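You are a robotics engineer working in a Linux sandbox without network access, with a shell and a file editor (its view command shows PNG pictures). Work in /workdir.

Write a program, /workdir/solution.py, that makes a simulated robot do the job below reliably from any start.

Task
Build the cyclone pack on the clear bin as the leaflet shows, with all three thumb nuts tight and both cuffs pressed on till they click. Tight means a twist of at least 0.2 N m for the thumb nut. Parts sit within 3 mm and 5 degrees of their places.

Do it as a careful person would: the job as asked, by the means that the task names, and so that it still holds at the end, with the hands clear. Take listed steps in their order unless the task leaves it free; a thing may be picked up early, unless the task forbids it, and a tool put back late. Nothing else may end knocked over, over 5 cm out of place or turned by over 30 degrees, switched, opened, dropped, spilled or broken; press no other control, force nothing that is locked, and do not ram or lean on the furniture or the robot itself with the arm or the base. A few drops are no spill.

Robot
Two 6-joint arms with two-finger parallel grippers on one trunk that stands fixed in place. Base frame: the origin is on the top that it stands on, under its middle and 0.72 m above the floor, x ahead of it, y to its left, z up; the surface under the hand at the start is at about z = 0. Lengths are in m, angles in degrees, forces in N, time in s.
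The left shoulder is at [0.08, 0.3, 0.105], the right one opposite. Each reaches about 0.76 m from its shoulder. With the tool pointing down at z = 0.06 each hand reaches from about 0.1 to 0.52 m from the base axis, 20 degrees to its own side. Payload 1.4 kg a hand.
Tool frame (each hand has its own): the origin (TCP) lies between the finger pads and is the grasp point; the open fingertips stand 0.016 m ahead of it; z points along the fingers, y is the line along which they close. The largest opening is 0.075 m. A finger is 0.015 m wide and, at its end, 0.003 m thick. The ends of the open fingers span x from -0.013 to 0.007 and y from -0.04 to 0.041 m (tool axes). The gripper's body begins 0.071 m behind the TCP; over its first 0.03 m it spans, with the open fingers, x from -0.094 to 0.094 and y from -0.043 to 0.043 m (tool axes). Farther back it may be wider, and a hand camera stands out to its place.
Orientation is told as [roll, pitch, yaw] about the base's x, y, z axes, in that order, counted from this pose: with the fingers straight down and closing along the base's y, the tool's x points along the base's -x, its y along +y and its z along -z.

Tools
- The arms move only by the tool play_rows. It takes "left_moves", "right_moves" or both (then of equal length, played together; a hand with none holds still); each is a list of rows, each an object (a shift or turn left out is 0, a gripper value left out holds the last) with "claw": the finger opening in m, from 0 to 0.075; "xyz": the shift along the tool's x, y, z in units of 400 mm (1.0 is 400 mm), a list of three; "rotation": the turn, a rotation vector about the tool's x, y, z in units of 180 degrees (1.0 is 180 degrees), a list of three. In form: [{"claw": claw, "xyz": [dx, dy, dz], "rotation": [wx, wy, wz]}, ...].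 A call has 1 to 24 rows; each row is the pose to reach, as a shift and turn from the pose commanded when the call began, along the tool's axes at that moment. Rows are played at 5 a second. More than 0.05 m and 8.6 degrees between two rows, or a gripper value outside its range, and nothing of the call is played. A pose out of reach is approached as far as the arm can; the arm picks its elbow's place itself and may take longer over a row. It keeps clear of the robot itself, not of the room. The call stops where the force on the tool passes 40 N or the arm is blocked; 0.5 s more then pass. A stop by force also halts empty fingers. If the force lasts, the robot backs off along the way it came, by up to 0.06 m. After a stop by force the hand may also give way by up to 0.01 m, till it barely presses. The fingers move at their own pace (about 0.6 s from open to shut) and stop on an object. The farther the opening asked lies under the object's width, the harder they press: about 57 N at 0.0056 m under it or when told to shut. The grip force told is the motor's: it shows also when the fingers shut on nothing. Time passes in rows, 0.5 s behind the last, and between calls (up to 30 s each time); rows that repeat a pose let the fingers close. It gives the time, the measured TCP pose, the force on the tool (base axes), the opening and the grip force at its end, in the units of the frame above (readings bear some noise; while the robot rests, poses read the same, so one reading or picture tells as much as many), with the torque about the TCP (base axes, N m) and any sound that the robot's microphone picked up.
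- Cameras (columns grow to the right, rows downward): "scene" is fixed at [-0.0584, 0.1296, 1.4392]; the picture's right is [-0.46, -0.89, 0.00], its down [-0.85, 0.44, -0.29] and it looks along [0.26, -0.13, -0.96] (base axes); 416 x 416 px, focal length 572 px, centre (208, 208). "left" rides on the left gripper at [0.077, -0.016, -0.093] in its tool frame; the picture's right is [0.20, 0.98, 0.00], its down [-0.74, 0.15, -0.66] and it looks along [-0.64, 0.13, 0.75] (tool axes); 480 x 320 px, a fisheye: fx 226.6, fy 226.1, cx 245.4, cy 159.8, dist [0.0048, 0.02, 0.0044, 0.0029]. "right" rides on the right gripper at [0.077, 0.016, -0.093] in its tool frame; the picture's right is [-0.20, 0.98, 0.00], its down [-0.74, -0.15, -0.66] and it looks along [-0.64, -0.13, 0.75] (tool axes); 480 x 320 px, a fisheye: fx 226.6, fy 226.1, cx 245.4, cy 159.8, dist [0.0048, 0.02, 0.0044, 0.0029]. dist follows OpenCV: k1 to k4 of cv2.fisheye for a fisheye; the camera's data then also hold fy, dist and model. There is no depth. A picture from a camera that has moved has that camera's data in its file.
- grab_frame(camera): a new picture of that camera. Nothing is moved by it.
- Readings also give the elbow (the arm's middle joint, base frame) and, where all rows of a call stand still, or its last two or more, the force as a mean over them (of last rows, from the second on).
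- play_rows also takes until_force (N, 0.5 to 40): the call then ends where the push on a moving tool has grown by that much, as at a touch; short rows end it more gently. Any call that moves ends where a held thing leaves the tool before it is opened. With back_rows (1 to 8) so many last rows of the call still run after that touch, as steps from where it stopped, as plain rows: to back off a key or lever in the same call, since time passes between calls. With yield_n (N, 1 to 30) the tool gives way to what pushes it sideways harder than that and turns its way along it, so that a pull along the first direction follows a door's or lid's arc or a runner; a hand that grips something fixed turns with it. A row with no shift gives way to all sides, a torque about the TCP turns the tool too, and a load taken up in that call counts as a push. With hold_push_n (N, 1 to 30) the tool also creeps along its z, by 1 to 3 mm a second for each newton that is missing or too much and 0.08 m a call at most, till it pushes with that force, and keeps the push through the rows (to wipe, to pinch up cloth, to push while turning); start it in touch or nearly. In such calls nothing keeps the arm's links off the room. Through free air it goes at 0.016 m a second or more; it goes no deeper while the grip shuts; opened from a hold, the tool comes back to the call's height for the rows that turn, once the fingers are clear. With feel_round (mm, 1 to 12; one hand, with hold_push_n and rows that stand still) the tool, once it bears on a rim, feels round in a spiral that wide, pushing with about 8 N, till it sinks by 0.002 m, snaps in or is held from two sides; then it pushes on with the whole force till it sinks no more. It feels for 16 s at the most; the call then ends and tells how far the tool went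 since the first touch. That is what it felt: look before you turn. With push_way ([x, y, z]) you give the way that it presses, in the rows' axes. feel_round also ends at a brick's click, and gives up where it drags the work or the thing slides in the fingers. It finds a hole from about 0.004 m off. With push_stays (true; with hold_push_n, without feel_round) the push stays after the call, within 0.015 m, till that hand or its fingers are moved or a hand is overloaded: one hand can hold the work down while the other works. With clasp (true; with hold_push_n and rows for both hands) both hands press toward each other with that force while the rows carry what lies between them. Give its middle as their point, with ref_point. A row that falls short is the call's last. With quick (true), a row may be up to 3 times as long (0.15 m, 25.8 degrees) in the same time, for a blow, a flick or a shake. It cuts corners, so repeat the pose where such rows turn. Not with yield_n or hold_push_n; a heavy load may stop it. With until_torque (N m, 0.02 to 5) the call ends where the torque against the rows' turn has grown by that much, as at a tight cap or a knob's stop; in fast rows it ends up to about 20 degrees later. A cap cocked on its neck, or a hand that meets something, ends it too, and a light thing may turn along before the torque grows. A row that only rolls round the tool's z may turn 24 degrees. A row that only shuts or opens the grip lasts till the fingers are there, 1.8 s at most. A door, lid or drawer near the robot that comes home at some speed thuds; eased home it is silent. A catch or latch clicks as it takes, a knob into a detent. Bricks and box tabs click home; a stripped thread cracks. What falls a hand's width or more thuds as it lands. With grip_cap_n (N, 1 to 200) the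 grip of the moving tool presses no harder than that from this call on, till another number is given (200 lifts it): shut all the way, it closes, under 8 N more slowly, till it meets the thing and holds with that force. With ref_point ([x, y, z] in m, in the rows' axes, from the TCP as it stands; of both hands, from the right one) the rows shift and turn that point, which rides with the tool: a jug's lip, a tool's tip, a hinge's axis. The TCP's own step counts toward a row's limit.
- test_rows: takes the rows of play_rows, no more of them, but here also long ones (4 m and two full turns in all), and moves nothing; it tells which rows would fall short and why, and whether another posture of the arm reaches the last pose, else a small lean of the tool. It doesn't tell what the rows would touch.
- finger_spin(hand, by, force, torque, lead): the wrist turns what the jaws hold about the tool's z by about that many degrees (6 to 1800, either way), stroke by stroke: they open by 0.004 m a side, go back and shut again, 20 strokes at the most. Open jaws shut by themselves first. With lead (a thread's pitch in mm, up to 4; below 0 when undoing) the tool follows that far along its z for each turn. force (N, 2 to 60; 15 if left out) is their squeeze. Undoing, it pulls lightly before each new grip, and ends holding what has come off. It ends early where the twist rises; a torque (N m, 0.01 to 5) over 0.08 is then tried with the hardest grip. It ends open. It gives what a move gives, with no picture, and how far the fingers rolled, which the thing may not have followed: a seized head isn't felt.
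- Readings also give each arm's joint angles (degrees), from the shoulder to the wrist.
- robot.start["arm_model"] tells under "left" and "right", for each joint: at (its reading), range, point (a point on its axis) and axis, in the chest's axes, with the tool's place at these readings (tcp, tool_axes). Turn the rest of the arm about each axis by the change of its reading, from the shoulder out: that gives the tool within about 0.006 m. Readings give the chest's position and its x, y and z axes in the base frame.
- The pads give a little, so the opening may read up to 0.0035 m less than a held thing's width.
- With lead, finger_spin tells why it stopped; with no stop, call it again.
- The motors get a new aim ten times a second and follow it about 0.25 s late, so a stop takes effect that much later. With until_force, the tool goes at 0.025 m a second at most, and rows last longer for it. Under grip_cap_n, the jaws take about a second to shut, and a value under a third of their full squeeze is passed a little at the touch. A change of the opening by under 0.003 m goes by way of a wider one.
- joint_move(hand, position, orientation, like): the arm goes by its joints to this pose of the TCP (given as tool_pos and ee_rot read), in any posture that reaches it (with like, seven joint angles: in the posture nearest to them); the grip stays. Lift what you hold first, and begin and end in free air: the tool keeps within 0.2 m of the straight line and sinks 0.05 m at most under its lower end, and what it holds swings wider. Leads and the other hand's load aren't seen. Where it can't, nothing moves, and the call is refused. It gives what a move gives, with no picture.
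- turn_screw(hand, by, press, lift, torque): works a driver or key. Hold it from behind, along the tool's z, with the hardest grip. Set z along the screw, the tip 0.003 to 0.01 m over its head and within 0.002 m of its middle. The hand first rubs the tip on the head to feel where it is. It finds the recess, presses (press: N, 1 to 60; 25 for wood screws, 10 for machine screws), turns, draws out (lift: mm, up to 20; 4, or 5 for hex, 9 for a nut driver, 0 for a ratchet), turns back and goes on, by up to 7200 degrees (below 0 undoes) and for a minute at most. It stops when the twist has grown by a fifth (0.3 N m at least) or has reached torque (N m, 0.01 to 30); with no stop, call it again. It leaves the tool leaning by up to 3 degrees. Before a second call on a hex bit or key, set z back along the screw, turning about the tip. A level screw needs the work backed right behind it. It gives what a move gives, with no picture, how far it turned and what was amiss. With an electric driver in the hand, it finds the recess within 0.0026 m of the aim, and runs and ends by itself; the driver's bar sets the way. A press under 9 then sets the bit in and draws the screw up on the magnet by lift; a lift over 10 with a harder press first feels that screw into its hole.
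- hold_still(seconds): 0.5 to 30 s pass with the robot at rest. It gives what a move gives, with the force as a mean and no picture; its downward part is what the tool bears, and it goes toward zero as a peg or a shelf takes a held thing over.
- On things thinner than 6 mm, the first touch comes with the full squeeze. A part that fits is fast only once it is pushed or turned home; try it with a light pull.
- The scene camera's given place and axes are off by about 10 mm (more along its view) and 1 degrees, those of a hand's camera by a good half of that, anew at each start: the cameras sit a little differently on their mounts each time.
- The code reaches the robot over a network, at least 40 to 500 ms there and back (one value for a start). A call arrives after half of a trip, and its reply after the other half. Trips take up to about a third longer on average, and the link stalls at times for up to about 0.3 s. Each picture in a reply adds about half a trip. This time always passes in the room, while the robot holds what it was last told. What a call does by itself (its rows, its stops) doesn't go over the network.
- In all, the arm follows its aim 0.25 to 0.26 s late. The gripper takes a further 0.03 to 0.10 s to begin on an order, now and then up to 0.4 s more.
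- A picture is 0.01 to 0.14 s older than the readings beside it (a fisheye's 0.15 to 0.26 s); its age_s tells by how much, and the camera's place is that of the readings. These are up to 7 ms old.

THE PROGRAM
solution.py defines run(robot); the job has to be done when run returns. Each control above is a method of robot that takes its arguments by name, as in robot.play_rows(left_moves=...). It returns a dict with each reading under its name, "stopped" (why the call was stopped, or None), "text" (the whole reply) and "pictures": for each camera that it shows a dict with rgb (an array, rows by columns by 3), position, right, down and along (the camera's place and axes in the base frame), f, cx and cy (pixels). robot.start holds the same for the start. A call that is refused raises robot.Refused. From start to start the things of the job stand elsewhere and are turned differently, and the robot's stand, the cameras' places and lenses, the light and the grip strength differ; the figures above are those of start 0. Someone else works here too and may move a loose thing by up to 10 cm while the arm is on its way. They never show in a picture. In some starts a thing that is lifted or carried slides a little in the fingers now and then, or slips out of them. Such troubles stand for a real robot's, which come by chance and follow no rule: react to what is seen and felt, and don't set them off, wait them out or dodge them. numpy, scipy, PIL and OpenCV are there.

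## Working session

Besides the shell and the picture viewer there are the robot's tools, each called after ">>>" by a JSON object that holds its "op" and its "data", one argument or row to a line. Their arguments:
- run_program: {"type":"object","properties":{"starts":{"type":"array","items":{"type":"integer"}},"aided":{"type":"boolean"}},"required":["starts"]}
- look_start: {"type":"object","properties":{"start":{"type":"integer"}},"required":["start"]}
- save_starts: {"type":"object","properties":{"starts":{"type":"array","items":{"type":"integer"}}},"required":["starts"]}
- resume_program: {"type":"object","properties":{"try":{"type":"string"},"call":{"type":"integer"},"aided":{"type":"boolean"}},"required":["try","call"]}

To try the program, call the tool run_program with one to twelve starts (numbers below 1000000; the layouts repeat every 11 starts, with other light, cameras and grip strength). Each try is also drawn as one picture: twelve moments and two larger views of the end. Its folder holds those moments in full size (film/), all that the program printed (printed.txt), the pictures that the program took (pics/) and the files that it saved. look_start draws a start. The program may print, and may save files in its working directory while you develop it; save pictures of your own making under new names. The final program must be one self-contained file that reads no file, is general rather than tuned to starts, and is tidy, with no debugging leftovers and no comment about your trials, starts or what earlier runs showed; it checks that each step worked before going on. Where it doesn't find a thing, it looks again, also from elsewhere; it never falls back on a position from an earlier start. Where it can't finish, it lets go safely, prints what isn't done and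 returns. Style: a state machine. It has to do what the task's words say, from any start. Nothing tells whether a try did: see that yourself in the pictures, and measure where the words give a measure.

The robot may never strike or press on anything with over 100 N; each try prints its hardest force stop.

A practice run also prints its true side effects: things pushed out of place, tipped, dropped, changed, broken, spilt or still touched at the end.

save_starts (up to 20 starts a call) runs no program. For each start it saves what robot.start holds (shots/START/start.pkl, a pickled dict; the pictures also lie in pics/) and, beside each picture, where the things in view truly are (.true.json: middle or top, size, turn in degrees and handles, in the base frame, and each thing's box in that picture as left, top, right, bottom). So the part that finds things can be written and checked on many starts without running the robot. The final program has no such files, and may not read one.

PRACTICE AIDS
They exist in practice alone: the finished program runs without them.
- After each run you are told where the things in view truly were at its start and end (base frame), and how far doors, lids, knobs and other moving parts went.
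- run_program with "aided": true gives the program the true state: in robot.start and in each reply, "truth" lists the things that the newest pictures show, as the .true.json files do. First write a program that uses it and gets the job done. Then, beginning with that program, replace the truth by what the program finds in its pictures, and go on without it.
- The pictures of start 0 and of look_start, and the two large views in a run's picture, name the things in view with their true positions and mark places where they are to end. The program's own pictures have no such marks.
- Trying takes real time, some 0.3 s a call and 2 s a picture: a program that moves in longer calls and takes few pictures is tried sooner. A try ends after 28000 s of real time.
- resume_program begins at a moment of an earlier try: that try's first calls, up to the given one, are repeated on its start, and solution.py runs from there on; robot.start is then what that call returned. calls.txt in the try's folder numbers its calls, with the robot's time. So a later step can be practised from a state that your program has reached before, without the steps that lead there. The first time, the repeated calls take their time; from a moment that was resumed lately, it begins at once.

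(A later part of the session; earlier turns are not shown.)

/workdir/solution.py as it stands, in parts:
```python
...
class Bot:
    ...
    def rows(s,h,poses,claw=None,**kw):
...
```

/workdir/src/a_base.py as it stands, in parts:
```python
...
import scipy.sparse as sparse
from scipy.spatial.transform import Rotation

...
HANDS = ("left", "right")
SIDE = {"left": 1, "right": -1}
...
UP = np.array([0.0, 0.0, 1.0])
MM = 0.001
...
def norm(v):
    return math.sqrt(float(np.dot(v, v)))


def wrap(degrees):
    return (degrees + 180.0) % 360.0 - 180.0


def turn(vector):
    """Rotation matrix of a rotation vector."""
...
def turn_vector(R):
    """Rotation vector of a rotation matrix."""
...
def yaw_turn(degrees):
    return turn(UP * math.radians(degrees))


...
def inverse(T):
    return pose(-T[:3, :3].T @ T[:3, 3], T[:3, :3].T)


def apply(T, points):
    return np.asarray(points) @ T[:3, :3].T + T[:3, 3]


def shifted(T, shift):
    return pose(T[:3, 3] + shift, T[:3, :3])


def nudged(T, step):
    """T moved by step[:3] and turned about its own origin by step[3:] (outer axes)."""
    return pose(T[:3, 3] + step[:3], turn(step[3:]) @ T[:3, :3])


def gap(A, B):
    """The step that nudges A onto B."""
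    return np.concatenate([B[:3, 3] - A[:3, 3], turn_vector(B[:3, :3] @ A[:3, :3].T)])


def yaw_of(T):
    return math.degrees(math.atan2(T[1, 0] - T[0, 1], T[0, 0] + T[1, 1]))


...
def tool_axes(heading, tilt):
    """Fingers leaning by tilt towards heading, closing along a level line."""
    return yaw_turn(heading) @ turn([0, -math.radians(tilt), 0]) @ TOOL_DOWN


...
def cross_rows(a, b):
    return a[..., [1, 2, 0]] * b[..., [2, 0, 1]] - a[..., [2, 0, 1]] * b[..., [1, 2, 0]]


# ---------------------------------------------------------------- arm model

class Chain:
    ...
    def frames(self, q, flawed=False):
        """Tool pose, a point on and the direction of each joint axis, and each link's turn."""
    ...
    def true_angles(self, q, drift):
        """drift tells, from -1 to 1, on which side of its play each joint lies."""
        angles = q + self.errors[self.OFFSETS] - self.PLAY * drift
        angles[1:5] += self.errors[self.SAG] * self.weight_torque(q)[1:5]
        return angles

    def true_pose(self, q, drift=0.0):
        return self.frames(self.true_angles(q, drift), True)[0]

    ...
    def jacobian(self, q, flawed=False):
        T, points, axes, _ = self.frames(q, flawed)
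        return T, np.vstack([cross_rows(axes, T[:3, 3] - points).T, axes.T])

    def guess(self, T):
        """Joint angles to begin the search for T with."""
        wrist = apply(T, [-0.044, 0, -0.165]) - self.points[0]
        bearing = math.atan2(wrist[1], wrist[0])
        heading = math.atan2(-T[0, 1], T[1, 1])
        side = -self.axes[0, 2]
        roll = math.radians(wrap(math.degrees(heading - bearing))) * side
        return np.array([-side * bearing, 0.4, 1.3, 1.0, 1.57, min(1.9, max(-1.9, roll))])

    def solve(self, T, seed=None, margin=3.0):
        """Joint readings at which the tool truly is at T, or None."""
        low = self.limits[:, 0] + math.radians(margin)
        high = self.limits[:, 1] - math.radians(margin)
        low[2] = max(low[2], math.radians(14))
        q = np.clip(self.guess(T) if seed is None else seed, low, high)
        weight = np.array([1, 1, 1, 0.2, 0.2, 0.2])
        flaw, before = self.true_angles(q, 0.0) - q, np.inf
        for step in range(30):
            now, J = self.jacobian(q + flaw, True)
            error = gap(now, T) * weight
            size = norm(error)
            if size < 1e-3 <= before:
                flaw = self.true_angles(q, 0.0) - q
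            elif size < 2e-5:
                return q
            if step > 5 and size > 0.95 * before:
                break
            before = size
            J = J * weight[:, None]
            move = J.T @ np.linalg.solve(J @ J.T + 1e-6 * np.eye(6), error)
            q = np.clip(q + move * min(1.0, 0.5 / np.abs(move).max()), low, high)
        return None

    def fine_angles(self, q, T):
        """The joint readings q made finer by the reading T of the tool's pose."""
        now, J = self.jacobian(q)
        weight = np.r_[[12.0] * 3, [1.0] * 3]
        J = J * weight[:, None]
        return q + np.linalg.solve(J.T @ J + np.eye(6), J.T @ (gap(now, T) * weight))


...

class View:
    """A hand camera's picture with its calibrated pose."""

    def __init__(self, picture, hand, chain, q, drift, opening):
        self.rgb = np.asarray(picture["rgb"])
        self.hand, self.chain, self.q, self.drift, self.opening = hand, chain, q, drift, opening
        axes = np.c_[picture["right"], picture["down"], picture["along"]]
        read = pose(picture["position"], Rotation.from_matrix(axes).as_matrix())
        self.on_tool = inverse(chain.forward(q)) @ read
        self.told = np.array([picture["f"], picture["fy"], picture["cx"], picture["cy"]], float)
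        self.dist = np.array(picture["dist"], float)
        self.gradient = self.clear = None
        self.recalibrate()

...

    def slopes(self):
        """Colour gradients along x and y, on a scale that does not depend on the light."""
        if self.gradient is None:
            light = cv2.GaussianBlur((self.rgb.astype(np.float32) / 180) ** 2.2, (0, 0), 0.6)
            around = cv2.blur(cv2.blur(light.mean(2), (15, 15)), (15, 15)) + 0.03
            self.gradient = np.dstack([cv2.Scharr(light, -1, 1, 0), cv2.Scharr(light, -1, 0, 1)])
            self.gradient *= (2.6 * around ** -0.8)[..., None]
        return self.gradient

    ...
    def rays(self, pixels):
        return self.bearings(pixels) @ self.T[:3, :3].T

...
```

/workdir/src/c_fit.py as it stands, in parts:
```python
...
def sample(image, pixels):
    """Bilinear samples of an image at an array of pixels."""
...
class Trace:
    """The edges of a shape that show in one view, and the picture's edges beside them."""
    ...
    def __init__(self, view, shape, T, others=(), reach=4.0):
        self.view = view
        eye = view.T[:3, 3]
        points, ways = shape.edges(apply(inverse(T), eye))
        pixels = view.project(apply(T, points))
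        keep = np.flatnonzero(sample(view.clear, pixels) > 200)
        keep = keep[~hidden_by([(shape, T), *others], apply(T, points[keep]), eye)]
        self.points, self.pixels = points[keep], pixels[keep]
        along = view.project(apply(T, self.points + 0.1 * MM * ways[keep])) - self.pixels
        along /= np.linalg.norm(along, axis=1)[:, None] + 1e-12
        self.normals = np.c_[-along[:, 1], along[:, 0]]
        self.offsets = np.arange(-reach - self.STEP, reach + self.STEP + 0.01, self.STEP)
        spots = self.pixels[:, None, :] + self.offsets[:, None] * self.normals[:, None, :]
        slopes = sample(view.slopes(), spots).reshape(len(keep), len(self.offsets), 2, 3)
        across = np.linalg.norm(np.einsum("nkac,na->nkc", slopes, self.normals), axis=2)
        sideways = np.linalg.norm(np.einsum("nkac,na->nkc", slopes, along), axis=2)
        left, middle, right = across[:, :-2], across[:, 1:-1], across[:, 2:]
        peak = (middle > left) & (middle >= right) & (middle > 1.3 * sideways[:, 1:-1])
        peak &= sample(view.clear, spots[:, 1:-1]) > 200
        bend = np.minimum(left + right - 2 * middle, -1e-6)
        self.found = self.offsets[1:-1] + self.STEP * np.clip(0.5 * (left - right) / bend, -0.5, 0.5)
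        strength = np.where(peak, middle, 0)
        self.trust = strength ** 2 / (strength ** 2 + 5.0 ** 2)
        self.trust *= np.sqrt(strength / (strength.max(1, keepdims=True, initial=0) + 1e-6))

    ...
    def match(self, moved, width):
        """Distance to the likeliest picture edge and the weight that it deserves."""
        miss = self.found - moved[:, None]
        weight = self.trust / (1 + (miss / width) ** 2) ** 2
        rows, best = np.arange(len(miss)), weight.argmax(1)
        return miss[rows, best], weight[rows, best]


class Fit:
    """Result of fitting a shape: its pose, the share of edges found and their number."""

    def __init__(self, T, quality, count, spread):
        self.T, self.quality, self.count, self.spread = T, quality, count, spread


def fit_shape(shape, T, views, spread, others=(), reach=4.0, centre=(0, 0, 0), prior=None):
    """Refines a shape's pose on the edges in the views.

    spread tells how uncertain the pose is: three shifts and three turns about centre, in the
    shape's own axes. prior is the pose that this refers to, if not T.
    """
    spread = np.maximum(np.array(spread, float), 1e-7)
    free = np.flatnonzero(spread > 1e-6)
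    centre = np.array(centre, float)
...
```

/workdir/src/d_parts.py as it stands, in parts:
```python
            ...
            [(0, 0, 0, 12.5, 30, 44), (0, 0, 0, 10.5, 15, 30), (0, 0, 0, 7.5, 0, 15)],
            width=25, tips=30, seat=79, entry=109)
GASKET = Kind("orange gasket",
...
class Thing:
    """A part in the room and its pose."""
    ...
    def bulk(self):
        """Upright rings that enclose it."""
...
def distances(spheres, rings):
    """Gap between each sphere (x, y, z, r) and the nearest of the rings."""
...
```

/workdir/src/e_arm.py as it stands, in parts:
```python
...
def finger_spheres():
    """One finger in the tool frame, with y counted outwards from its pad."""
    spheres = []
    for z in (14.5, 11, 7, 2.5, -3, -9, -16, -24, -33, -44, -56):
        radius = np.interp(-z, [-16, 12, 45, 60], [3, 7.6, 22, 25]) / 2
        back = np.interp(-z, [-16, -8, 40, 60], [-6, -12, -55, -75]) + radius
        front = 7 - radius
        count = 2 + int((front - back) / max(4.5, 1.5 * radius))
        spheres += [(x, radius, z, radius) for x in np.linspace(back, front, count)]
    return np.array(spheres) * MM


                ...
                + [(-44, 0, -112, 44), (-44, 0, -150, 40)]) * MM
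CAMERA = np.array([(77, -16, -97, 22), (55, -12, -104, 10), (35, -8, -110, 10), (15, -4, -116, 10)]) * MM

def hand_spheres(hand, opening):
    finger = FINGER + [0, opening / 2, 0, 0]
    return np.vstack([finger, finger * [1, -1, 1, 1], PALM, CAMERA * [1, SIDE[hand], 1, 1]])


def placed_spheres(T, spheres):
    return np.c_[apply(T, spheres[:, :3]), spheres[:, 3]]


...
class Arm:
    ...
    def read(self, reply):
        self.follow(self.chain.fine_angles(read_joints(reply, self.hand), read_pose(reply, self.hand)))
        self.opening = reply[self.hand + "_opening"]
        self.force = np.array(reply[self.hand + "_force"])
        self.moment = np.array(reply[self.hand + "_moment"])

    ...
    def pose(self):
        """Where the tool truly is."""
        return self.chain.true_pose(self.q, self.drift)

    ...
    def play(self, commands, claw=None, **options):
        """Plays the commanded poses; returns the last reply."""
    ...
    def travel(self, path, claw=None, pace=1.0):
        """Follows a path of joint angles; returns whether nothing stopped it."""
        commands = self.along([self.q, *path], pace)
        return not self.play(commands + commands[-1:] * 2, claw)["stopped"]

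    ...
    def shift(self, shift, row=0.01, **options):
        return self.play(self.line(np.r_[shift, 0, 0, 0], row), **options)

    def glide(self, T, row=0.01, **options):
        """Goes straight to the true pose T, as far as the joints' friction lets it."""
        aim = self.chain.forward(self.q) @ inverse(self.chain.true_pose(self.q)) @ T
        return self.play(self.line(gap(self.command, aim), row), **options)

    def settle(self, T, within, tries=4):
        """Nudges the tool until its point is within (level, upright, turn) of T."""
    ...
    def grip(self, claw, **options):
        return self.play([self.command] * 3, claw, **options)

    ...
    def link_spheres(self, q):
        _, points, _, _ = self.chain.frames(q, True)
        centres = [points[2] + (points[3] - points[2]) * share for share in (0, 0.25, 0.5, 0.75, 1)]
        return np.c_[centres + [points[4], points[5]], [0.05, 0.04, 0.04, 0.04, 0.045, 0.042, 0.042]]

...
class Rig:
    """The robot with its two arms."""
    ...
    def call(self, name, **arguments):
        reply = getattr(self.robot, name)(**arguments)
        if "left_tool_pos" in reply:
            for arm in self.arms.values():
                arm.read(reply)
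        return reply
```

View /workdir/v/a.png

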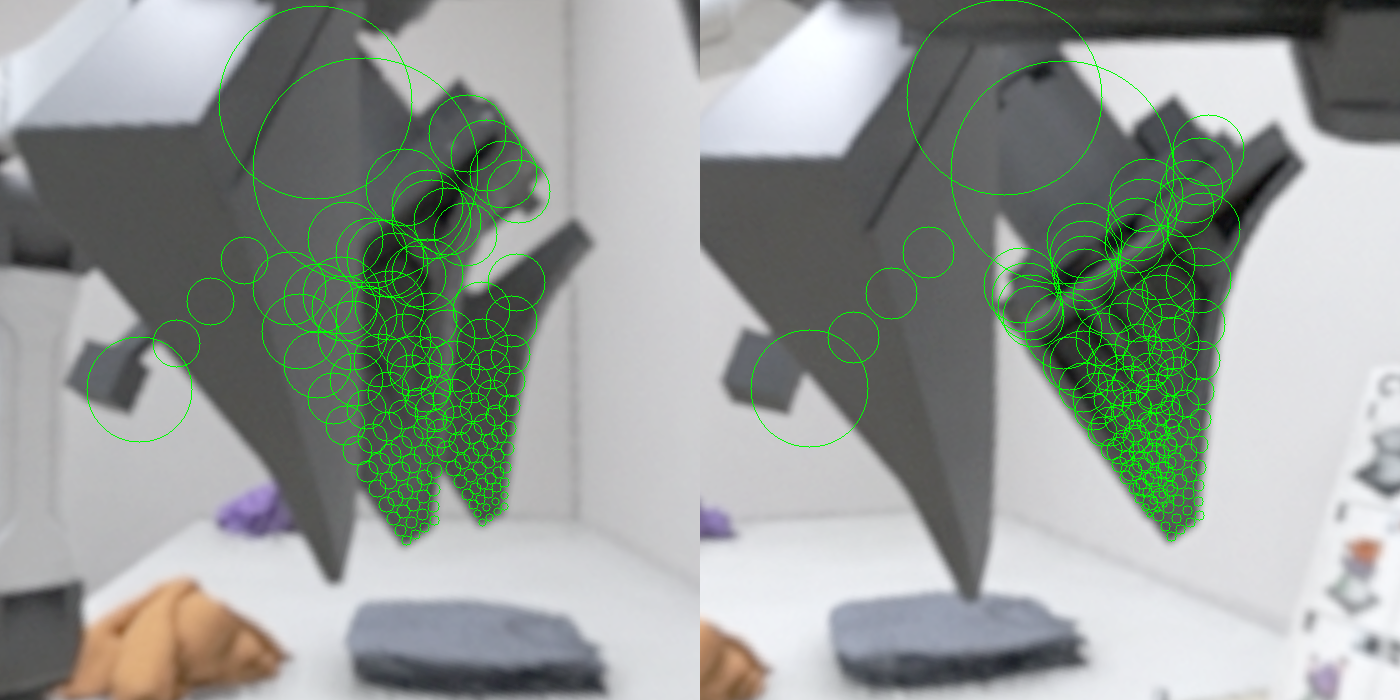

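```bash
cd /workdir; python3 - <<'E'
s=open('src/e_arm.py').read()
s=s.replace("    return np.array(spheres) * MM\n","    return np.array(spheres + [(-88, 14, -60, 12)]) * MM\n")
s=s.replace("(77, -16, -97, 22), (55, -12, -104, 10)","(85, -18, -102, 20), (57, -12, -104, 10)")
open('src/e_arm.py','w').write(s)
E
cat > src/f_plan.py <<'E'


# ---------------------------------------------------------------- planning

PAD = np.array([-1.0, 0.0, 9.0]) * MM
TRUNK = np.array([(0, 0, 0, 0.055, 0, 0.6)])
BASES = np.array([(0.06, y + dy, 0, r, 0, z) for y in (-0.3, 0.3)
                  for dy, r, z in ((0, 0.05, 0.14), (-0.065, 0.05, 0.02), (0.065, 0.05, 0.02))])
LEAFLET = np.array([(0.685 + 0.25 * z, y, 0, 0.1, z, z + 0.05)
                    for y in np.arange(-0.04, 0.36, 0.05) for z in np.arange(0, 0.3, 0.05)])
NEXT_TABLES = np.array([(x, y, 0, 0.1, 0, z) for x in np.arange(0.15, 0.75, 0.06)
                        for y, z in ((-0.52, 0.1), (0.54, 0.06))])
FIXTURES = np.vstack([TRUNK, BASES, LEAFLET, NEXT_TABLES])


def grasp_pose(kind, bearing, tilt):
    """The tool's pose in the frame of a part that it grips."""
    R = tool_axes(bearing, tilt)
    angle = math.radians(abs(tilt))
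    height = kind.tips + 7 * MM * math.cos(angle) + 8 * MM * math.sin(angle)
    return pose(UP * height - R @ PAD, R)


def clearance(spheres, rings):
    return distances(spheres, rings).min()


class Reach:
    """A straight way down to a pose of the tool, with its joint angles and what it costs."""

    def __init__(self, bearing, T, rise, path, opening, room, cost):
        self.bearing, self.T, self.rise, self.path = bearing, T, rise, path
        self.opening, self.room, self.cost = opening, room, cost


def plan_reach(arm, bearing, T, rise, width, slacks, rings):
    """The way from rise above T down to T with the fingers round something width wide, or None."""
    if abs(arm.chain.guess(T)[5]) >= 1.9:
        return None
    best = None
    for slack in slacks:
        opening = min(0.075, width + 2 * slack)
        body = hand_spheres(arm.hand, opening)
        spheres = np.vstack([placed_spheres(shifted(T, UP * z), body)
                             for z in np.linspace(0, rise, 2 + int(rise / 0.03))])
        room = clearance(spheres, rings)
        if spheres[:, 2].min() > 0 and (best is None or room > best[0] + 0.5 * MM and best[0] < 5 * MM):
            best = room, opening
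        if room > 5 * MM:
            break
    if best is None or best[0] < 1.0 * MM:
        return None
    path = [arm.chain.solve(shifted(T, UP * rise))]
    for share in (0.5, 0.0):
        if path[-1] is not None:
            path.append(arm.chain.solve(shifted(T, UP * rise * share), path[-1]))
    if path[-1] is None or clearance(arm.link_spheres(path[-1])[2:], rings) < 5 * MM:
        return None
    limits = arm.chain.limits
    spare = np.degrees(np.minimum(np.array(path) - limits[:, 0], limits[:, 1] - np.array(path)).min())
    cost = 3 * math.exp(-best[0] / (4 * MM)) + math.exp(-(spare - 3) / 4) + 0.15 * abs(path[-1][5])
    return Reach(bearing, T, rise, path, best[1], best[0], cost)


def raised(arm, q, rise):
    """Joint angles with the tool higher by rise, leaning it further where that is needed."""
    T = shifted(arm.chain.true_pose(q), UP * rise)
    out = T[:3, 3] - arm.chain.points[0]
    axis = np.cross(out, UP) / norm(out[:2])
    for lean in range(0, 60, 8):
        found = arm.chain.solve(nudged(T, np.r_[0, 0, 0, axis * math.radians(lean)]), q)
        if found is not None:
            return found
    return None


def path_room(arm, path, body, rings, enough):
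    """The least gap along a path of joint angles; near its ends a gap counts for more."""
    samples = [path[0]]
    for a, b in zip(path, path[1:]):
        count = 1 + int(np.abs((b - a) * [1, 1, 1, 0.6, 0.5, 0.4]).max() / 0.025)
        samples += [a + (b - a) * k / count for k in range(1, count + 1)]
    ends = [arm.chain.frames(q, True)[0] for q in (path[0], path[-1])]
    flaw = arm.chain.true_angles(path[-1], 0.0) - path[-1]
    ends = [arm.chain.frames(q + flaw, True)[0] for q in (path[0], path[-1])]
    least = np.inf
    for k in np.random.default_rng(0).permutation(len(samples)):
        T = arm.chain.frames(samples[k] + flaw, True)[0]
        spheres = placed_spheres(T, body)
        if k % 3 == 0:
            spheres = np.vstack([spheres, arm.link_spheres(samples[k] + flaw)[2:]])
        room = min(clearance(spheres, rings), (spheres[:, 2] - spheres[:, 3]).min())
        away = min(norm(gap(T, end) * [1, 1, 1, 0.1, 0.1, 0.1]) for end in ends)
        least = min(least, room + max(0.0, 12 * MM - 0.3 * away))
        if least < enough:
            break
    return least


def plan_route(arm, start, goal, body, rings):
    """A path of joint angles from start to goal that keeps body clear of the rings, or None."""
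    rises = (0, 0.03, 0.07, 0.12, 0.18)
    ups = [[q if not rise else raised(arm, q, rise) for rise in rises] for q in (start, goal)]
    best, best_room = None, 5 * MM
    for i, j in sorted(np.ndindex(len(rises), len(rises)), key=sum):
        if ups[0][i] is None or ups[1][j] is None:
            continue
        path = [start] + [ups[0][i]] * (i > 0) + [ups[1][j]] * (j > 0) + [goal]
        room = path_room(arm, path, body, rings, best_room)
        if room > best_room:
            best, best_room = path, room
        if best_room > 14 * MM:
            break
    return best


class Transfer:
    """How one hand takes a part and brings it to its seat."""

    def __init__(self, arm, tilt, pick, place, seat, cost):
        self.arm, self.tilt, self.pick, self.place, self.seat, self.cost = arm, tilt, pick, place, seat, cost


def plan_transfers(arm, thing, seat, rings):
    """Ways for the arm to take the thing to the pose seat, the best first."""
    kind, found = thing.kind, []
    rise = max(kind.entry + 8 * MM, 0.114 * (kind in (TUBE, SHROUD)), 0.133 * (kind is CONE),
               0.154 * (kind is PLATE)) - kind.seat
    lift = min(kind.height - kind.tips + 0.022, 0.045)
    for tilt in (20, 26, 14, 32, 38, 46):
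        extra = abs(tilt - 20) / 25
        if found and found[0].cost < extra + 0.3:
            continue
        places = {}
        for bearing in range(0, 360, 15):
            T = seat @ grasp_pose(kind, bearing, tilt)
            reach = plan_reach(arm, bearing, T, rise, kind.width, (3 * MM,), rings)
            if reach:
                places[bearing] = reach
        for bearing in range(0, 360, 15):
            fitting = [reach for key, reach in places.items() if not kind.eared or (key - bearing) % 120 == 0]
            T = thing.T @ grasp_pose(kind, bearing, tilt)
            pick = fitting and plan_reach(arm, bearing, T, lift, kind.width, (8 * MM, 5.5 * MM, 4 * MM), rings)
            if pick:
                place = min(fitting, key=lambda reach: reach.cost)
                found.append(Transfer(arm, tilt, pick, place, seat @ pose(R=yaw_turn(place.bearing - bearing)),
                                      pick.cost + place.cost + extra))
        found.sort(key=lambda transfer: transfer.cost)
    return found
E
cat > dev/t_common.py <<'E'
import pickle
np.set_printoptions(suppress=True,linewidth=200)
KN=dict(tube=TUBE,shroud=SHROUD,carrier=CARRIER,cone=CONE,gasket=GASKET,plate=PLATE,filter=FILTER,sleeve=SLEEVE,lid=LID,nut=NUT,green=INLET_CUFF,yellow=OUTLET_CUFF,bin=BIN)
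def world0(rig):
    E_,O=pickle.load(open('/workdir/dev/cal0.pkl','rb'))
    for h in HANDS: rig.arms[h].chain.errors=E_[h].copy()
    T=[Thing(KN[n],T) for n,T in O]+[Thing(NUT,pose([0.37,0.245,0])),Thing(RACK,pose([0.283,-0.15,0]))]
    return T
def seat_of(bin_,kind,k):
    xy={CONE:CONE_HOLES,NUT:EARS,INLET_CUFF:[INLET]}.get(kind,[(0,0)])[k]
    return bin_.T@pose([xy[0]*MM,xy[1]*MM,kind.seat])
STEPS=[(TUBE,0),(INLET_CUFF,0),(SHROUD,0),(CARRIER,0)]+[(CONE,k) for k in range(6)]+[(GASKET,0),(PLATE,0),(FILTER,0),(SLEEVE,0),(LID,0)]+[(NUT,k) for k in range(3)]+[(OUTLET_CUFF,0)]
E
cat > dev/p1.py <<'E'
from dv import *
exec(open('/workdir/dev/t_common.py').read())
class R: start=pickle.load(open('shots/0/start.pkl','rb'))
rig=Rig(R);W=world0(rig);B=[t for t in W if t.kind is BIN][0]
for kind,k in STEPS:
    t0=time.time();th=[t for t in W if t.kind is kind and not t.fitted][0];arm=rig.arms['left' if th.T[1,3]>0 else 'right']
    rings=np.vstack([FIXTURES]+[t.bulk() for t in W if t is not th]);F=plan_transfers(arm,th,seat_of(B,kind,k),rings);t1=time.time()
    if not F: print(kind.name,'none');th.T=seat_of(B,kind,k);th.fitted=True;continue
    f=F[0];held=inverse(f.pick.T)@th.T;body=np.vstack([hand_spheres(arm.hand,kind.width),np.c_[apply(held,kind.skin),np.zeros(len(kind.skin))]])
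    r1=plan_route(arm,arm.q,f.pick.path[0],hand_spheres(arm.hand,f.pick.opening),np.vstack([rings,th.bulk()]));r2=plan_route(arm,f.pick.path[0],f.place.path[0],body,rings);arm.q=f.place.path[0]
    print(f'{kind.name:22}',arm.hand,len(F),'tilt',f.tilt,'pick',wrap(f.pick.bearing+yaw_of(th.T))//1,round(f.pick.room*1e3,1),round(f.pick.opening*1e3),'place',wrap(f.place.bearing),round(f.place.room*1e3,1),'cost',round(f.cost,2),'routes',r1 and len(r1),r2 and len(r2),'t',round(t1-t0,1),round(time.time()-t1,1))
    th.T=f.seat;th.fitted=True
E
python3 dev/p1.py
```

```text
red dust tube          left 13 tilt 20 pick -30.0 28.5 48 place -45.0 14.4 cost 0.51 routes 2 4 t 0.3 0.5
green inlet cuff       right 9 tilt 26 pick 1.0 15.8 47 place 0.0 9.2 cost 0.9 routes 3 3 t 0.4 0.4
mesh shroud            left 4 tilt 20 pick -60.0 20.5 72 place -45.0 10.2 cost 0.35 routes 2 3 t 0.2 0.3
black cone carrier     left 4 tilt 26 pick 5.0 34.7 31 place -30.0 34.4 cost 0.33 routes 2 3 t 0.3 0.4
purple cone none
purple cone none
purple cone none
purple cone none
purple cone none
purple cone none
orange gasket          left 21 tilt 20 pick -46.0 56.0 40 place -45.0 7.4 cost 0.78 routes 3 3 t 0.8 0.5
grey vortex plate      right 15 tilt 20 pick 36.0 51.3 48 place 45.0 6.8 cost 0.75 routes 4 3 t 0.8 0.7
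white pleated filter   right 2 tilt 32 pick 75.0 30.8 60 place 45.0 8.7 cost 0.84 routes 2 3 t 0.9 0.5
blue foam sleeve       left 5 tilt 26 pick -75.0 13.9 73 place -45.0 9.1 cost 0.72 routes 4 3 t 0.6 0.5
purple filter lid      right 4 tilt 26 pick -20.0 56.0 48 place 45.0 8.9 cost 0.78 routes 3 3 t 0.4 0.5
thumb nut              left 1 tilt 46 pick -90.0 4.0 41 place 0.0 7.7 cost 2.83 routes 4 4 t 1.1 1.0
thumb nut              right 11 tilt 32 pick 75.0 19.2 41 place 105.0 8.8 cost 1.14 routes 3 4 t 1.1 0.4
thumb nut              left 22 tilt 32 pick 0.0 56.0 41 place -105.0 8.8 cost 1.21 routes 3 4 t 0.7 0.4
yellow outlet cuff none
```

```bash
cd /workdir; sed -i 's/width=25, tips=30, seat=79/width=25, tips=33, seat=79/' src/d_parts.py; cat >> dev/p1.py <<'E'
arm=rig.arms['right']
for tilt in (26,32,38,46,55):
  print(tilt,[b for b in range(-180,180,15) if arm.chain.solve(shifted(th.T@grasp_pose(kind,b,tilt),UP*.018)) is not None],[b for b in range(-180,180,15) if plan_reach(arm,b,th.T@grasp_pose(kind,b,tilt),.018,.031,(.003,),rings)])
th.T=pose([.1866,-.2989,0])
for tilt in (26,32,38,46,55):
  print(tilt,[b for b in range(-180,180,15) if arm.chain.solve(shifted(th.T@grasp_pose(kind,b,tilt),UP*.04)) is not None],[b for b in range(-180,180,15) if plan_reach(arm,b,th.T@grasp_pose(kind,b,tilt),.04,.031,(.003,),rings)])
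E
python3 dev/p1.py
```

```text
red dust tube          left 13 tilt 20 pick -30.0 28.5 48 place -45.0 14.4 cost 0.51 routes 2 4 t 0.3 0.4
green inlet cuff       right 9 tilt 26 pick 1.0 15.8 47 place 0.0 9.2 cost 0.9 routes 3 3 t 0.4 0.3
mesh shroud            left 4 tilt 20 pick -60.0 20.5 72 place -45.0 10.2 cost 0.35 routes 2 3 t 0.2 0.3
black cone carrier     left 4 tilt 26 pick 5.0 34.7 31 place -30.0 34.4 cost 0.33 routes 2 3 t 0.3 0.3
purple cone            right 24 tilt 26 pick 30.0 14.4 41 place 45.0 3.4 cost 1.61 routes 4 4 t 0.7 0.6
purple cone none
purple cone none
purple cone none
purple cone none
purple cone            right 39 tilt 20 pick 0.0 23.3 41 place 60.0 3.3 cost 1.58 routes 2 2 t 0.9 0.2
orange gasket          left 21 tilt 20 pick -46.0 56.0 40 place -45.0 7.4 cost 0.78 routes 3 3 t 0.5 0.4
grey vortex plate      right 15 tilt 20 pick 36.0 51.3 48 place 45.0 6.8 cost 0.75 routes 2 3 t 0.6 0.4
white pleated filter   right 2 tilt 32 pick 75.0 30.8 60 place 45.0 8.7 cost 0.84 routes 2 3 t 0.6 0.3
blue foam sleeve       left 5 tilt 26 pick -75.0 13.9 73 place -45.0 9.1 cost 0.72 routes 4 3 t 0.4 0.3
purple filter lid      right 4 tilt 26 pick -20.0 56.0 48 place 45.0 8.9 cost 0.78 routes 3 3 t 0.3 0.4
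thumb nut              left 1 tilt 46 pick -90.0 4.0 41 place 0.0 7.7 cost 2.83 routes 4 4 t 1.2 0.8
thumb nut              right 11 tilt 32 pick 75.0 19.2 41 place 105.0 8.8 cost 1.14 routes 3 4 t 1.0 0.5
thumb nut              left 22 tilt 32 pick 0.0 56.0 41 place -105.0 8.8 cost 1.21 routes 3 4 t 1.0 0.5
yellow outlet cuff none
26 [15, 30, 45, 60, 75] [15, 30, 45, 60, 75]
32 [0, 15, 30, 45, 60, 75, 90] [0, 15, 30, 45, 60, 75, 90]
38 [0, 15, 30, 45, 60, 75, 90] [0, 15, 30, 45, 60, 75, 90]
46 [-15, 0, 15, 30, 45, 60, 75, 90, 105] [-15, 0, 15, 30, 45, 60, 75, 90, 105]
55 [0, 15, 30, 60, 75, 90, 105] [0, 15, 30, 60, 75, 90, 105]
26 [] []
32 [] []
38 [] []
46 [] []
55 [] []
```

```bash
cd /workdir; cat > dev/p2.py <<'E'
from dv import *
exec(open('/workdir/dev/t_common.py').read())
class R: start=pickle.load(open('shots/0/start.pkl','rb'))
rig=Rig(R);W=world0(rig);c=rig.arms['right'].chain
rng=np.random.default_rng(0)
for p in ([.1866,-.2989,0.06],[.243,-.34,0.06],[.137,-.222,0.06],[.041,-.159,0.06]):
  for tilt in (0,10,20,30,45):
    out=[]
    for b in range(-180,180,30):
        T=pose(p,tool_axes(b,tilt));q=c.solve(T);k='g'
        if q is None:
            k='R'
            for i in range(12):
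                q=c.solve(T,c.guess(T)+rng.normal(size=6)*[.3,.6,.6,.5,.3,.3])
                if q is not None: break
        if q is not None: out.append(f'{b}{k}');qq=q
    print(p,tilt,out,np.degrees(qq).round())
E
python3 dev/p2.py
```

```text
[0.1866, -0.2989, 0.06] 0 ['-90R', '0R', '30R', '60R', '90R'] [ 23. -32. 142.  69.  92. -69.]
[0.1866, -0.2989, 0.06] 10 ['-90R', '-30R', '30R', '60R', '90R', '120R'] [   9.  -35.  142.   75.   83. -113.]
[0.1866, -0.2989, 0.06] 20 ['-90R', '-60R', '-30R', '30R', '60R'] [ -4. -40. 144.  66.  74. -64.]
[0.1866, -0.2989, 0.06] 30 ['-30R', '0R', '30R', '60R', '90R'] [ -18.  -29.  141.   77.   64. -112.]
[0.1866, -0.2989, 0.06] 45 ['-30R', '30R', '60R'] [ -42.  -34.  147.   78.   48. -109.]
[0.243, -0.34, 0.06] 0 ['-120R', '-90R', '-60R', '-30R', '0R', '30R', '90R'] [  3. -20. 135.  63.  92. -89.]
[0.243, -0.34, 0.06] 10 ['-90R', '-60R', '0R', '30R', '60R', '90R'] [ -7. -19. 134.  65.  82. -98.]
[0.243, -0.34, 0.06] 20 ['-120R', '-90R', '-60R', '-30R', '0R', '30R', '60R', '90R'] [ -16.  -16.  132.   69.   73. -109.]
[0.243, -0.34, 0.06] 30 ['-90R', '-60R', '0R', '30R'] [-23. -33. 143.  49.  68. -50.]
[0.243, -0.34, 0.06] 45 ['-90R', '-60R', '-30R', '0R', '30R'] [-38. -39. 150.  48.  51. -62.]
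[0.137, -0.222, 0.06] 0 ['-180R', '30R'] [ 44. -27. 139.  66.  92.  13.]
[0.137, -0.222, 0.06] 10 ['0R', '30R', '60R', '90R', '150R'] [ 57. -39. 143.  74.  82. -94.]
[0.137, -0.222, 0.06] 20 ['-30R', '0R', '30R', '60R', '90R', '150R'] [  42.  -35.  142.   78.   73. -111.]
[0.137, -0.222, 0.06] 30 ['-30R', '30R', '60R', '90R', '120R'] [ 25. -39. 144.  76.  62. -97.]
[0.137, -0.222, 0.06] 45 ['0R', '90R'] [ -4. -48. 151.  80.  47. -97.]
[0.041, -0.159, 0.06] 0 ['-180R', '-150R', '0R', '30R', '60R', '90R', '120R', '150R'] [111. -20. 135.  63.  92. -40.]
[0.041, -0.159, 0.06] 10 ['-150R', '0R', '30R', '60R', '90R', '150R'] [105. -28. 138.  60.  85. -46.]
[0.041, -0.159, 0.06] 20 ['-180R', '60R', '90R', '120R', '150R'] [ 96. -34. 142.  59.  75. -54.]
[0.041, -0.159, 0.06] 30 ['30R', '60R', '90R', '150R'] [ 84. -39. 145.  59.  64. -64.]
[0.041, -0.159, 0.06] 45 ['60R', '90R'] [114. -70. 157.  48. 109.  17.]
```

```bash
cd /workdir; python3 - <<'E'
s=open('src/a_base.py').read()
a=s.index('    def guess(self, T):');b=s.index('    def fine_angles')
s=s[:a]+'''    def guess(self, T):
        """Joint angles for T in closed form, good to a degree or two, and whatever their limits."""
        p, axes = self.points, self.axes
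        wrist = p[4] + axes[4] * ((p[5] - p[4]) @ axes[4])
        motion = T @ inverse(self.tool)
        swing = angle_about(axes[0], wrist - p[0], apply(motion, wrist) - p[0])
        motion = pose(p[0], turn(-swing * axes[0])) @ pose(-p[0]) @ motion
        last = motion[:3, :3] @ axes[5]
        pitch = angle_about(axes[1], axes[4], cross_rows(axes[1], last))
        R = turn(pitch * axes[1])
        bend = angle_about(axes[4], axes[5], R.T @ last)
        roll = turn_vector((R @ turn(bend * axes[4])).T @ motion[:3, :3]) @ axes[5]
        span = apply(motion, wrist) - R @ (wrist - p[3]) - p[1]
        upper, fore = p[2] - p[1], p[3] - p[2]
        a, b, c = norm(upper), norm(fore), norm(span)
        elbow = math.acos(min(1.0, max(-1.0, (c * c - a * a - b * b) / (2 * a * b))))
        elbow -= angle_about(axes[1], upper, fore)
        shoulder = angle_about(axes[1], upper + turn(elbow * axes[1]) @ fore, span)
        q = self.zero + [swing, shoulder, elbow, pitch - shoulder - elbow, bend, roll]
        return (q - self.errors[self.OFFSETS] + math.pi) % (2 * math.pi) - math.pi

    def solve(self, T, margin=3.0):
        """Joint readings at which the tool truly is at T, or None."""
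        low = self.limits[:, 0] + math.radians(margin)
        high = self.limits[:, 1] - math.radians(margin)
        low[2] = max(low[2], math.radians(14))
        q = self.guess(T)
        for step in range(6):
            slack = 0.0 if step > 1 else 0.1
            if (q < low - slack).any() or (q > high + slack).any():
                return None
            now, J = self.jacobian(self.true_angles(q, 0.0), True)
            error = gap(now, T)
            if step > 1 and norm(error) < 5e-5:
                return q
            q = q + J.T @ np.linalg.solve(J @ J.T + 1e-7 * np.eye(6), error)
        return None

'''+s[b:]
s=s.replace('''# ---------------------------------------------------------------- arm model
''','''def angle_about(axis, a, b):
    """The turn about axis that takes the direction a nearest to b."""
    return math.atan2(axis @ cross_rows(a, b), a @ b - (a @ axis) * (b @ axis))


# ---------------------------------------------------------------- arm model
''')
open('src/a_base.py','w').write(s)
s=open('src/f_plan.py').read()
s=s.replace('''    if abs(arm.chain.guess(T)[5]) >= 1.9:
        return None
    best = None
''','''    top = arm.chain.solve(shifted(T, UP * rise))
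    if top is None:
        return None
    best = None
''').replace('''    path = [arm.chain.solve(shifted(T, UP * rise))]
    for share in (0.5, 0.0):
        if path[-1] is not None:
            path.append(arm.chain.solve(shifted(T, UP * rise * share), path[-1]))
    if path[-1] is None or clearance(arm.link_spheres(path[-1])[2:], rings) < 5 * MM:
        return None
''','''    path = [top, arm.chain.solve(T)]
    if path[-1] is None or clearance(arm.link_spheres(path[-1])[2:], rings) < 5 * MM:
        return None
''').replace("math.radians(lean)]), q)","math.radians(lean)]))").replace("    ends = [arm.chain.frames(q, True)[0] for q in (path[0], path[-1])]\n","")
open('src/f_plan.py','w').write(s)
E
sed -i '/^arm=rig.arms/,$d' dev/p1.py; python3 dev/p1.py
```

```text
red dust tube          left 15 tilt 20 pick -30.0 28.5 48 place -45.0 14.4 cost 0.51 routes 2 4 t 0.2 0.5
green inlet cuff       right 12 tilt 26 pick 1.0 15.8 47 place 0.0 9.2 cost 0.9 routes 3 3 t 1.0 0.5
mesh shroud            left 14 tilt 20 pick -60.0 20.5 72 place -45.0 10.2 cost 0.35 routes 2 3 t 0.2 0.3
black cone carrier     left 5 tilt 20 pick -10.0 17.2 31 place -45.0 34.3 cost 0.5 routes 2 3 t 0.1 0.3
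purple cone            right 34 tilt 26 pick 30.0 14.4 41 place 45.0 3.4 cost 1.61 routes 4 4 t 0.8 0.5
purple cone            right 17 tilt 26 pick 120.0 11.0 41 place 60.0 3.4 cost 2.26 routes 2 3 t 0.7 0.2
purple cone            right 38 tilt 20 pick -30.0 17.9 41 place 45.0 3.3 cost 1.45 routes 2 3 t 0.8 0.3
purple cone            right 59 tilt 20 pick 0.0 23.3 41 place 45.0 3.3 cost 1.44 routes 2 3 t 0.9 0.2
purple cone            right 53 tilt 20 pick -15.0 21.8 41 place 30.0 3.3 cost 1.44 routes 2 2 t 1.0 0.1
purple cone            right 44 tilt 20 pick 0.0 23.3 41 place 60.0 3.3 cost 1.58 routes 2 2 t 0.9 0.2
orange gasket          left 22 tilt 20 pick -46.0 56.0 40 place -45.0 7.4 cost 0.78 routes 3 3 t 0.3 0.3
grey vortex plate      right 21 tilt 20 pick 36.0 51.3 48 place 45.0 6.8 cost 0.75 routes 2 3 t 0.4 0.3
white pleated filter   right 11 tilt 20 pick 75.0 38.5 60 place 45.0 8.7 cost 0.46 routes 2 3 t 0.2 0.3
blue foam sleeve       left 7 tilt 26 pick -75.0 13.9 73 place -45.0 9.1 cost 0.72 routes 4 3 t 0.2 0.4
purple filter lid      right 4 tilt 26 pick -20.0 56.0 48 place 45.0 8.9 cost 0.78 routes 3 3 t 0.2 0.3
thumb nut              left 1 tilt 46 pick -90.0 4.0 41 place 0.0 7.7 cost 2.83 routes 4 4 t 0.9 1.1
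thumb nut              right 10 tilt 32 pick 75.0 19.2 41 place 105.0 8.8 cost 1.14 routes 3 4 t 0.8 0.6
thumb nut              left 56 tilt 32 pick 0.0 56.0 41 place -105.0 8.8 cost 1.21 routes 3 3 t 0.8 0.4
yellow outlet cuff     right 13 tilt 26 pick -44.0 15.5 47 place 45.0 7.5 cost 1.01 routes 3 3 t 0.4 0.7
```

```bash
cd /workdir; python3 - <<'E'
s=open('src/a_base.py').read()
s=s.replace("from scipy.spatial.transform import Rotation","from scipy.spatial import ConvexHull\nfrom scipy.spatial.transform import Rotation")
s=s.replace('''class View:
''','''def hull_planes(corners):
    """Faces of the convex body with these corners (mm), which is mirrored in each of its rows."""
    return np.unique(ConvexHull(np.array(corners) * MM).equations.round(7), axis=0)


def finger_piece(*levels):
    return hull_planes([(x, y, z) for z, back, thick in levels for x in (7, back) for y in (0, thick)])


FINGER_HULLS = [finger_piece((16, -5, 2.8), (9, -10.5, 3.9), (-11.8, -29, 7.4)),
                finger_piece((-11.8, -29, 7.4), (-45, -59, 21.4), (-58, -72, 25))]
PALM_HULL = hull_planes([(x, y, z) for x in (-94, 8) for y in (-50, 50) for z in (-54, -130)])


class View:
''').replace(", which is mirrored in each of its rows","")
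s=s.replace("        self.gradient = self.clear = None\n","        self.gradient = None\n")
s=s.replace('''    def slopes(self):''','''    def inside(self, pixels):
        u, v = pixels[..., 0], pixels[..., 1]
        return (u > 3) & (u < 476) & (v > 3) & (v < 316) & (np.hypot(u - 245, v - 160) < 245)

    def behind_hand(self, points, margin=1.2 * MM):
        """Whether the camera's own hand hides each point."""
        back = inverse(self.tool)
        eye = apply(back, self.T[:3, 3])
        way = apply(back, points) - eye
        pieces = [(PALM_HULL, np.ones(3), 0.0)]
        pieces += [(planes, np.array([1, side, 1]), self.opening / 2) for planes in FINGER_HULLS for side in (-1, 1)]
        hidden = np.zeros(len(points), bool)
        for planes, mirror, out in pieces:
            rate = (way * mirror) @ planes[:, :3].T + 1e-12
            share = (margin - planes[:, 3] - planes[:, :3] @ (eye * mirror - [0, out, 0])) / rate
            enter = np.where(rate < 0, share, 0).max(1)
            hidden |= enter < np.where(rate > 0, share, 1).min(1, initial=1)
        return hidden

    def free_pixels(self):
        """Mask of the pixels that show the room."""
        pixels = np.dstack(np.meshgrid(np.arange(120), np.arange(80))).reshape(-1, 2) * 4 + 1.5
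        free = self.inside(pixels) & ~self.behind_hand(self.T[:3, 3] + self.rays(pixels), 3 * MM)
        return np.kron(free.reshape(80, 120), np.ones((4, 4))).astype(np.uint8)

    def slopes(self):''')
open('src/a_base.py','w').write(s)
s=open('src/c_fit.py').read()
s=s.replace('''        keep = np.flatnonzero(sample(view.clear, pixels) > 200)
''','''        keep = np.flatnonzero(view.inside(pixels))
        keep = keep[~view.behind_hand(apply(T, points[keep]))]
''').replace("        peak &= sample(view.clear, spots[:, 1:-1]) > 200\n","        peak &= view.inside(spots[:, 1:-1])\n")
a=s.index('def fit_shape')
s=s[:a]+'''def fit_shapes(bodies, views, spread, frame, others=(), reach=4.0, start=None):
    """Finds the one motion that lays the bodies (shape, pose) on the edges in the views.

    spread tells how large it may be: three shifts and three turns in the axes of frame.
    The search begins at start. The result's T is the motion.
    """
    spread = np.maximum(np.array(spread, float), 1e-7)
    free = np.flatnonzero(spread > 1e-6)
    back = inverse(frame)

    def motion(x):
        return frame @ pose(x[:3], turn(x[3:])) @ back

    x = np.zeros(6) if start is None else np.array(start, float)
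    quality, count, H = 0.0, 0, np.diag(spread[free] ** -2.0)
    for span, widths in ((reach, (0.7 * reach, 0.5 * reach, 0.35 * reach, 1.2)), (2.5, (1.2, 0.9, 0.7, 0.7))):
        moved = [(shape, motion(x) @ T) for shape, T in bodies]
        traces = [(Trace(view, shape, T, [*others, *moved[:k], *moved[k + 1:]], span), bodies[k][1])
                  for view in views for k, (shape, T) in enumerate(moved)]
        traces = [(trace, T) for trace, T in traces if len(trace.points) >= 6]
        if not traces:
            return Fit(motion(x), 0.0, 0, spread, x)
        count = sum(len(trace.points) for trace, _ in traces)
        J = np.stack([np.concatenate([trace.moved(motion(x + 1e-5 * np.eye(6)[k]) @ T) for trace, T in traces])
                      for k in free], 1) * 1e5
        traces = [trace for trace, _ in traces]
        bounds = np.cumsum([len(trace.points) for trace in traces])[:-1]
        share = np.concatenate([np.full(len(t.points), min(1.0, 80 / len(t.points))) for t in traces])
        begun = x.copy()
        for width in np.repeat(widths, 2):
            shifts = np.split(J @ (x - begun)[free], bounds)
            miss, weight = map(np.concatenate, zip(*[t.match(m, width) for t, m in zip(traces, shifts)]))
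            quality = float(weight.mean())
            weight = weight * share / max(0.6, 0.6 * width) ** 2
            H = J.T @ (J * weight[:, None]) + np.diag(spread[free] ** -2.0)
            x[free] += np.linalg.solve(H, J.T @ (weight * miss) - x[free] / spread[free] ** 2)
    left = np.zeros(6)
    left[free] = np.sqrt(np.diag(np.linalg.inv(H)))
    return Fit(motion(x), quality, count, left, x)
'''
s=s.replace('''    """Result of fitting a shape: its pose, the share of edges found and their number."""

    def __init__(self, T, quality, count, spread):
        self.T, self.quality, self.count, self.spread = T, quality, count, spread''','''    """Result of a fit: the motion, the share of edges found, their number and what stays unsure."""

    def __init__(self, T, quality, count, spread, step):
        self.T, self.quality, self.count, self.spread, self.step = T, quality, count, spread, step''')
open('src/c_fit.py','w').write(s)
E
cat > dev/t1.py <<'E'
import os
LOG=[]
def mm(x): return (np.array(x)*np.r_[[1e3]*3,[57.3]*3][:len(x)]).round(2)
def run(robot):
    rig=Rig(robot);call=rig.call;N=[0]
    def counted(name,**kw):
        r=call(name,**kw);N[0]+=1
        if r.get('stopped'): print('   stopped:',r['stopped'])
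        if name!='grab_frame':
            extra=[l for l in r['text'].split('\n') if not l.startswith(('time','left_','right_','chest','left joints','right joints'))]
            if extra: print('   text:',extra)
        return r
    if RESUME:
        N[0],arms,W=pickle.load(open(RESUME,'rb'))
        for h in HANDS: arms[h].rig=rig
        rig.arms=arms
    else: W=world0(rig)
    rig.call=counted
    B=[t for t in W if t.kind is BIN][0]
    for t in W: t.kind=([k for k in KN.values() if k.name==t.kind.name]+[RACK])[0]
    B=[t for t in W if t.kind is BIN][0]
    try:
        for n,(kind,k) in enumerate(STEPS):
            if n<sum(t.fitted for t in W): continue
            if n>=LAST: break
            for a in rig.arms.values(): a.rig=None
            pickle.dump((N[0],rig.arms,W),open(f'state{n}.pkl','wb'))
            for a in rig.arms.values(): a.rig=rig
            print('==',n,kind.name,'call',N[0]);step(rig,W,B,kind,k,n)
    finally: pickle.dump(LOG,open('log.pkl','wb'))
def look(arm,tag,W,**kw):
    v=arm.look();import copy;w=copy.copy(v);LOG.append((tag,w,[(t.kind.name,t.T.copy(),t.fitted) for t in W],kw));return v
def park(arm,W):
    q=arm.chain.solve(pose([0.27,0.3*SIDE[arm.hand],0.2],tool_axes(0,30)))
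    if np.abs(q-arm.q).max()>0.1:
        r=plan_route(arm,arm.q,q,hand_spheres(arm.hand,arm.opening),np.vstack([FIXTURES]+[t.bulk() for t in W]));arm.travel(r[1:])
def step(rig,W,B,kind,k,n):
    th=[t for t in W if t.kind is kind and not t.fitted][0];arm=rig.arms['left' if th.T[1,3]>0 else 'right']
    park(rig.arms['left' if arm.hand=='right' else 'right'],W)
    rings=np.vstack([FIXTURES]+[t.bulk() for t in W if t is not th]);f=plan_transfers(arm,th,seat_of(B,kind,k),rings)[0]
    print(arm.hand,'tilt',f.tilt,f.pick.bearing,f.place.bearing)
    arm.travel(plan_route(arm,arm.q,f.pick.path[0],hand_spheres(arm.hand,max(arm.opening,f.pick.opening)),np.vstack([rings,th.bulk()]))[1:],claw=f.pick.opening)
    v=look(arm,(n,'pre'),W);others=[(t.kind.shape,t.T) for t in W if t is not th and t.kind is not RACK]
    fit=fit_shapes([(kind.shape,th.T)],[v],[.003,.003,.0003,0,0,0.1*kind.eared],th.T,others,6);print(' pre',round(fit.quality,2),fit.count,mm(fit.step),mm(fit.spread));th.T=fit.T@th.T
    G=grasp_pose(kind,f.pick.bearing,f.tilt);T=th.T@G
    arm.glide(shifted(T,UP*0.008),0.008);arm.glide(T,0.002);print(' at',mm(gap(T,arm.pose())));ok=arm.settle(T,(0.0007,0.0012,0.02));print(' settled',ok,mm(gap(T,arm.pose())))
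    look(arm,(n,'open'),W)
    r=arm.grip(0.0,grip_cap_n=GRIP.get(kind,200));r=arm.grip(0.0);print(' grip',arm.opening,r[arm.hand+'_gripper_force'],mm(gap(T,arm.pose())))
    held=inverse(arm.pose())@th.T;c=apply(held,[0,0,kind.tips+0.008]);held[1,3]-=c[1]
    arm.shift(UP*f.pick.rise,0.008)
    frame=pose([0,0,kind.tips+0.008],yaw_turn(f.pick.bearing))
    def inhand(tag):
        v=look(arm,(n,tag),W,held=held,frame=frame,kind=kind.name);T=v.tool@held
        fit=fit_shapes([(kind.shape,T)],[v],[.0007,.0003,.0007,.006,.03,0.02*kind.eared],T@frame,[],4);print(' ',tag,round(fit.quality,2),fit.count,mm(fit.step),mm(fit.spread))
        return v,inverse(v.tool)@fit.T@T
    v,held2=inhand('lifted')
    body=np.vstack([hand_spheres(arm.hand,kind.width),np.c_[apply(held,kind.skin),np.zeros(len(kind.skin))]])
    arm.travel(plan_route(arm,arm.q,f.place.path[0],body,rings)[1:],pace=0.7)
    seat=f.seat;up=kind.entry-kind.seat+0.005
    arm.glide(shifted(seat,UP*up)@inverse(held2),0.006)
    for it in range(2):
        v,held2=inhand('hover')
        pack=[(t.kind.shape,t.T) for t in W if t.fitted or t is B]
        fit=fit_shapes(pack,[v],[.001]*3+[.003]*3,shifted(B.T,UP*0.12),[(kind.shape,v.tool@held2)],4);print('  pack',round(fit.quality,2),fit.count,mm(fit.step),mm(fit.spread))
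        seat=fit.T@f.seat;H=shifted(seat,UP*up)@inverse(held2);print('  part off',mm(gap(shifted(seat,UP*up),arm.pose()@held2)))
        if it==0: ok=arm.settle(H,(0.0004,0.002,0.006),5);print('  settled',ok,mm(gap(H,arm.pose())))
    def state(tag): 
        g=gap(seat,arm.pose()@held2);print('  ',tag,mm(g),arm.force,arm.moment,arm.opening);return g[2]
    state('before');r=arm.shift(-UP*(up+0.004),0.003,until_force=10);z=state('down')
    if z>0.003:
        look(arm,(n,'stuck'),W,held=held,frame=frame,kind=kind.name)
        way=(arm.command[:3,:3].T@-UP).tolist()
        r=arm.play([arm.command]*2,hold_push_n=PUSH.get(kind,12),feel_round=3,push_way=way);z=state('felt')
        if z>0.003: r=arm.shift(-UP*(z+0.004),0.003,until_force=15);z=state('down2')
    look(arm,(n,'seated'),W,held=held,frame=frame,kind=kind.name)
    arm.grip(min(0.075,kind.width+0.007),grip_cap_n=200);state('opened');th.T=f.seat;th.fitted=True
    arm.glide(shifted(arm.pose(),UP*f.place.rise),0.008);look(arm,(n,'after'),W)
GRIP={};PUSH={INLET_CUFF:28,OUTLET_CUFF:28}
E
cat > mk.sh <<'E'
#!/bin/bash
# usage: mk.sh tail-file "python assignments"
cat src/*.py dev/t_common.py $1 > solution.py; echo -e "$2" >> solution.py; python3 -m py_compile solution.py
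E
chmod +x mk.sh; ./mk.sh dev/t1.py "RESUME=None;LAST=4"
```

```text
(no output)
```

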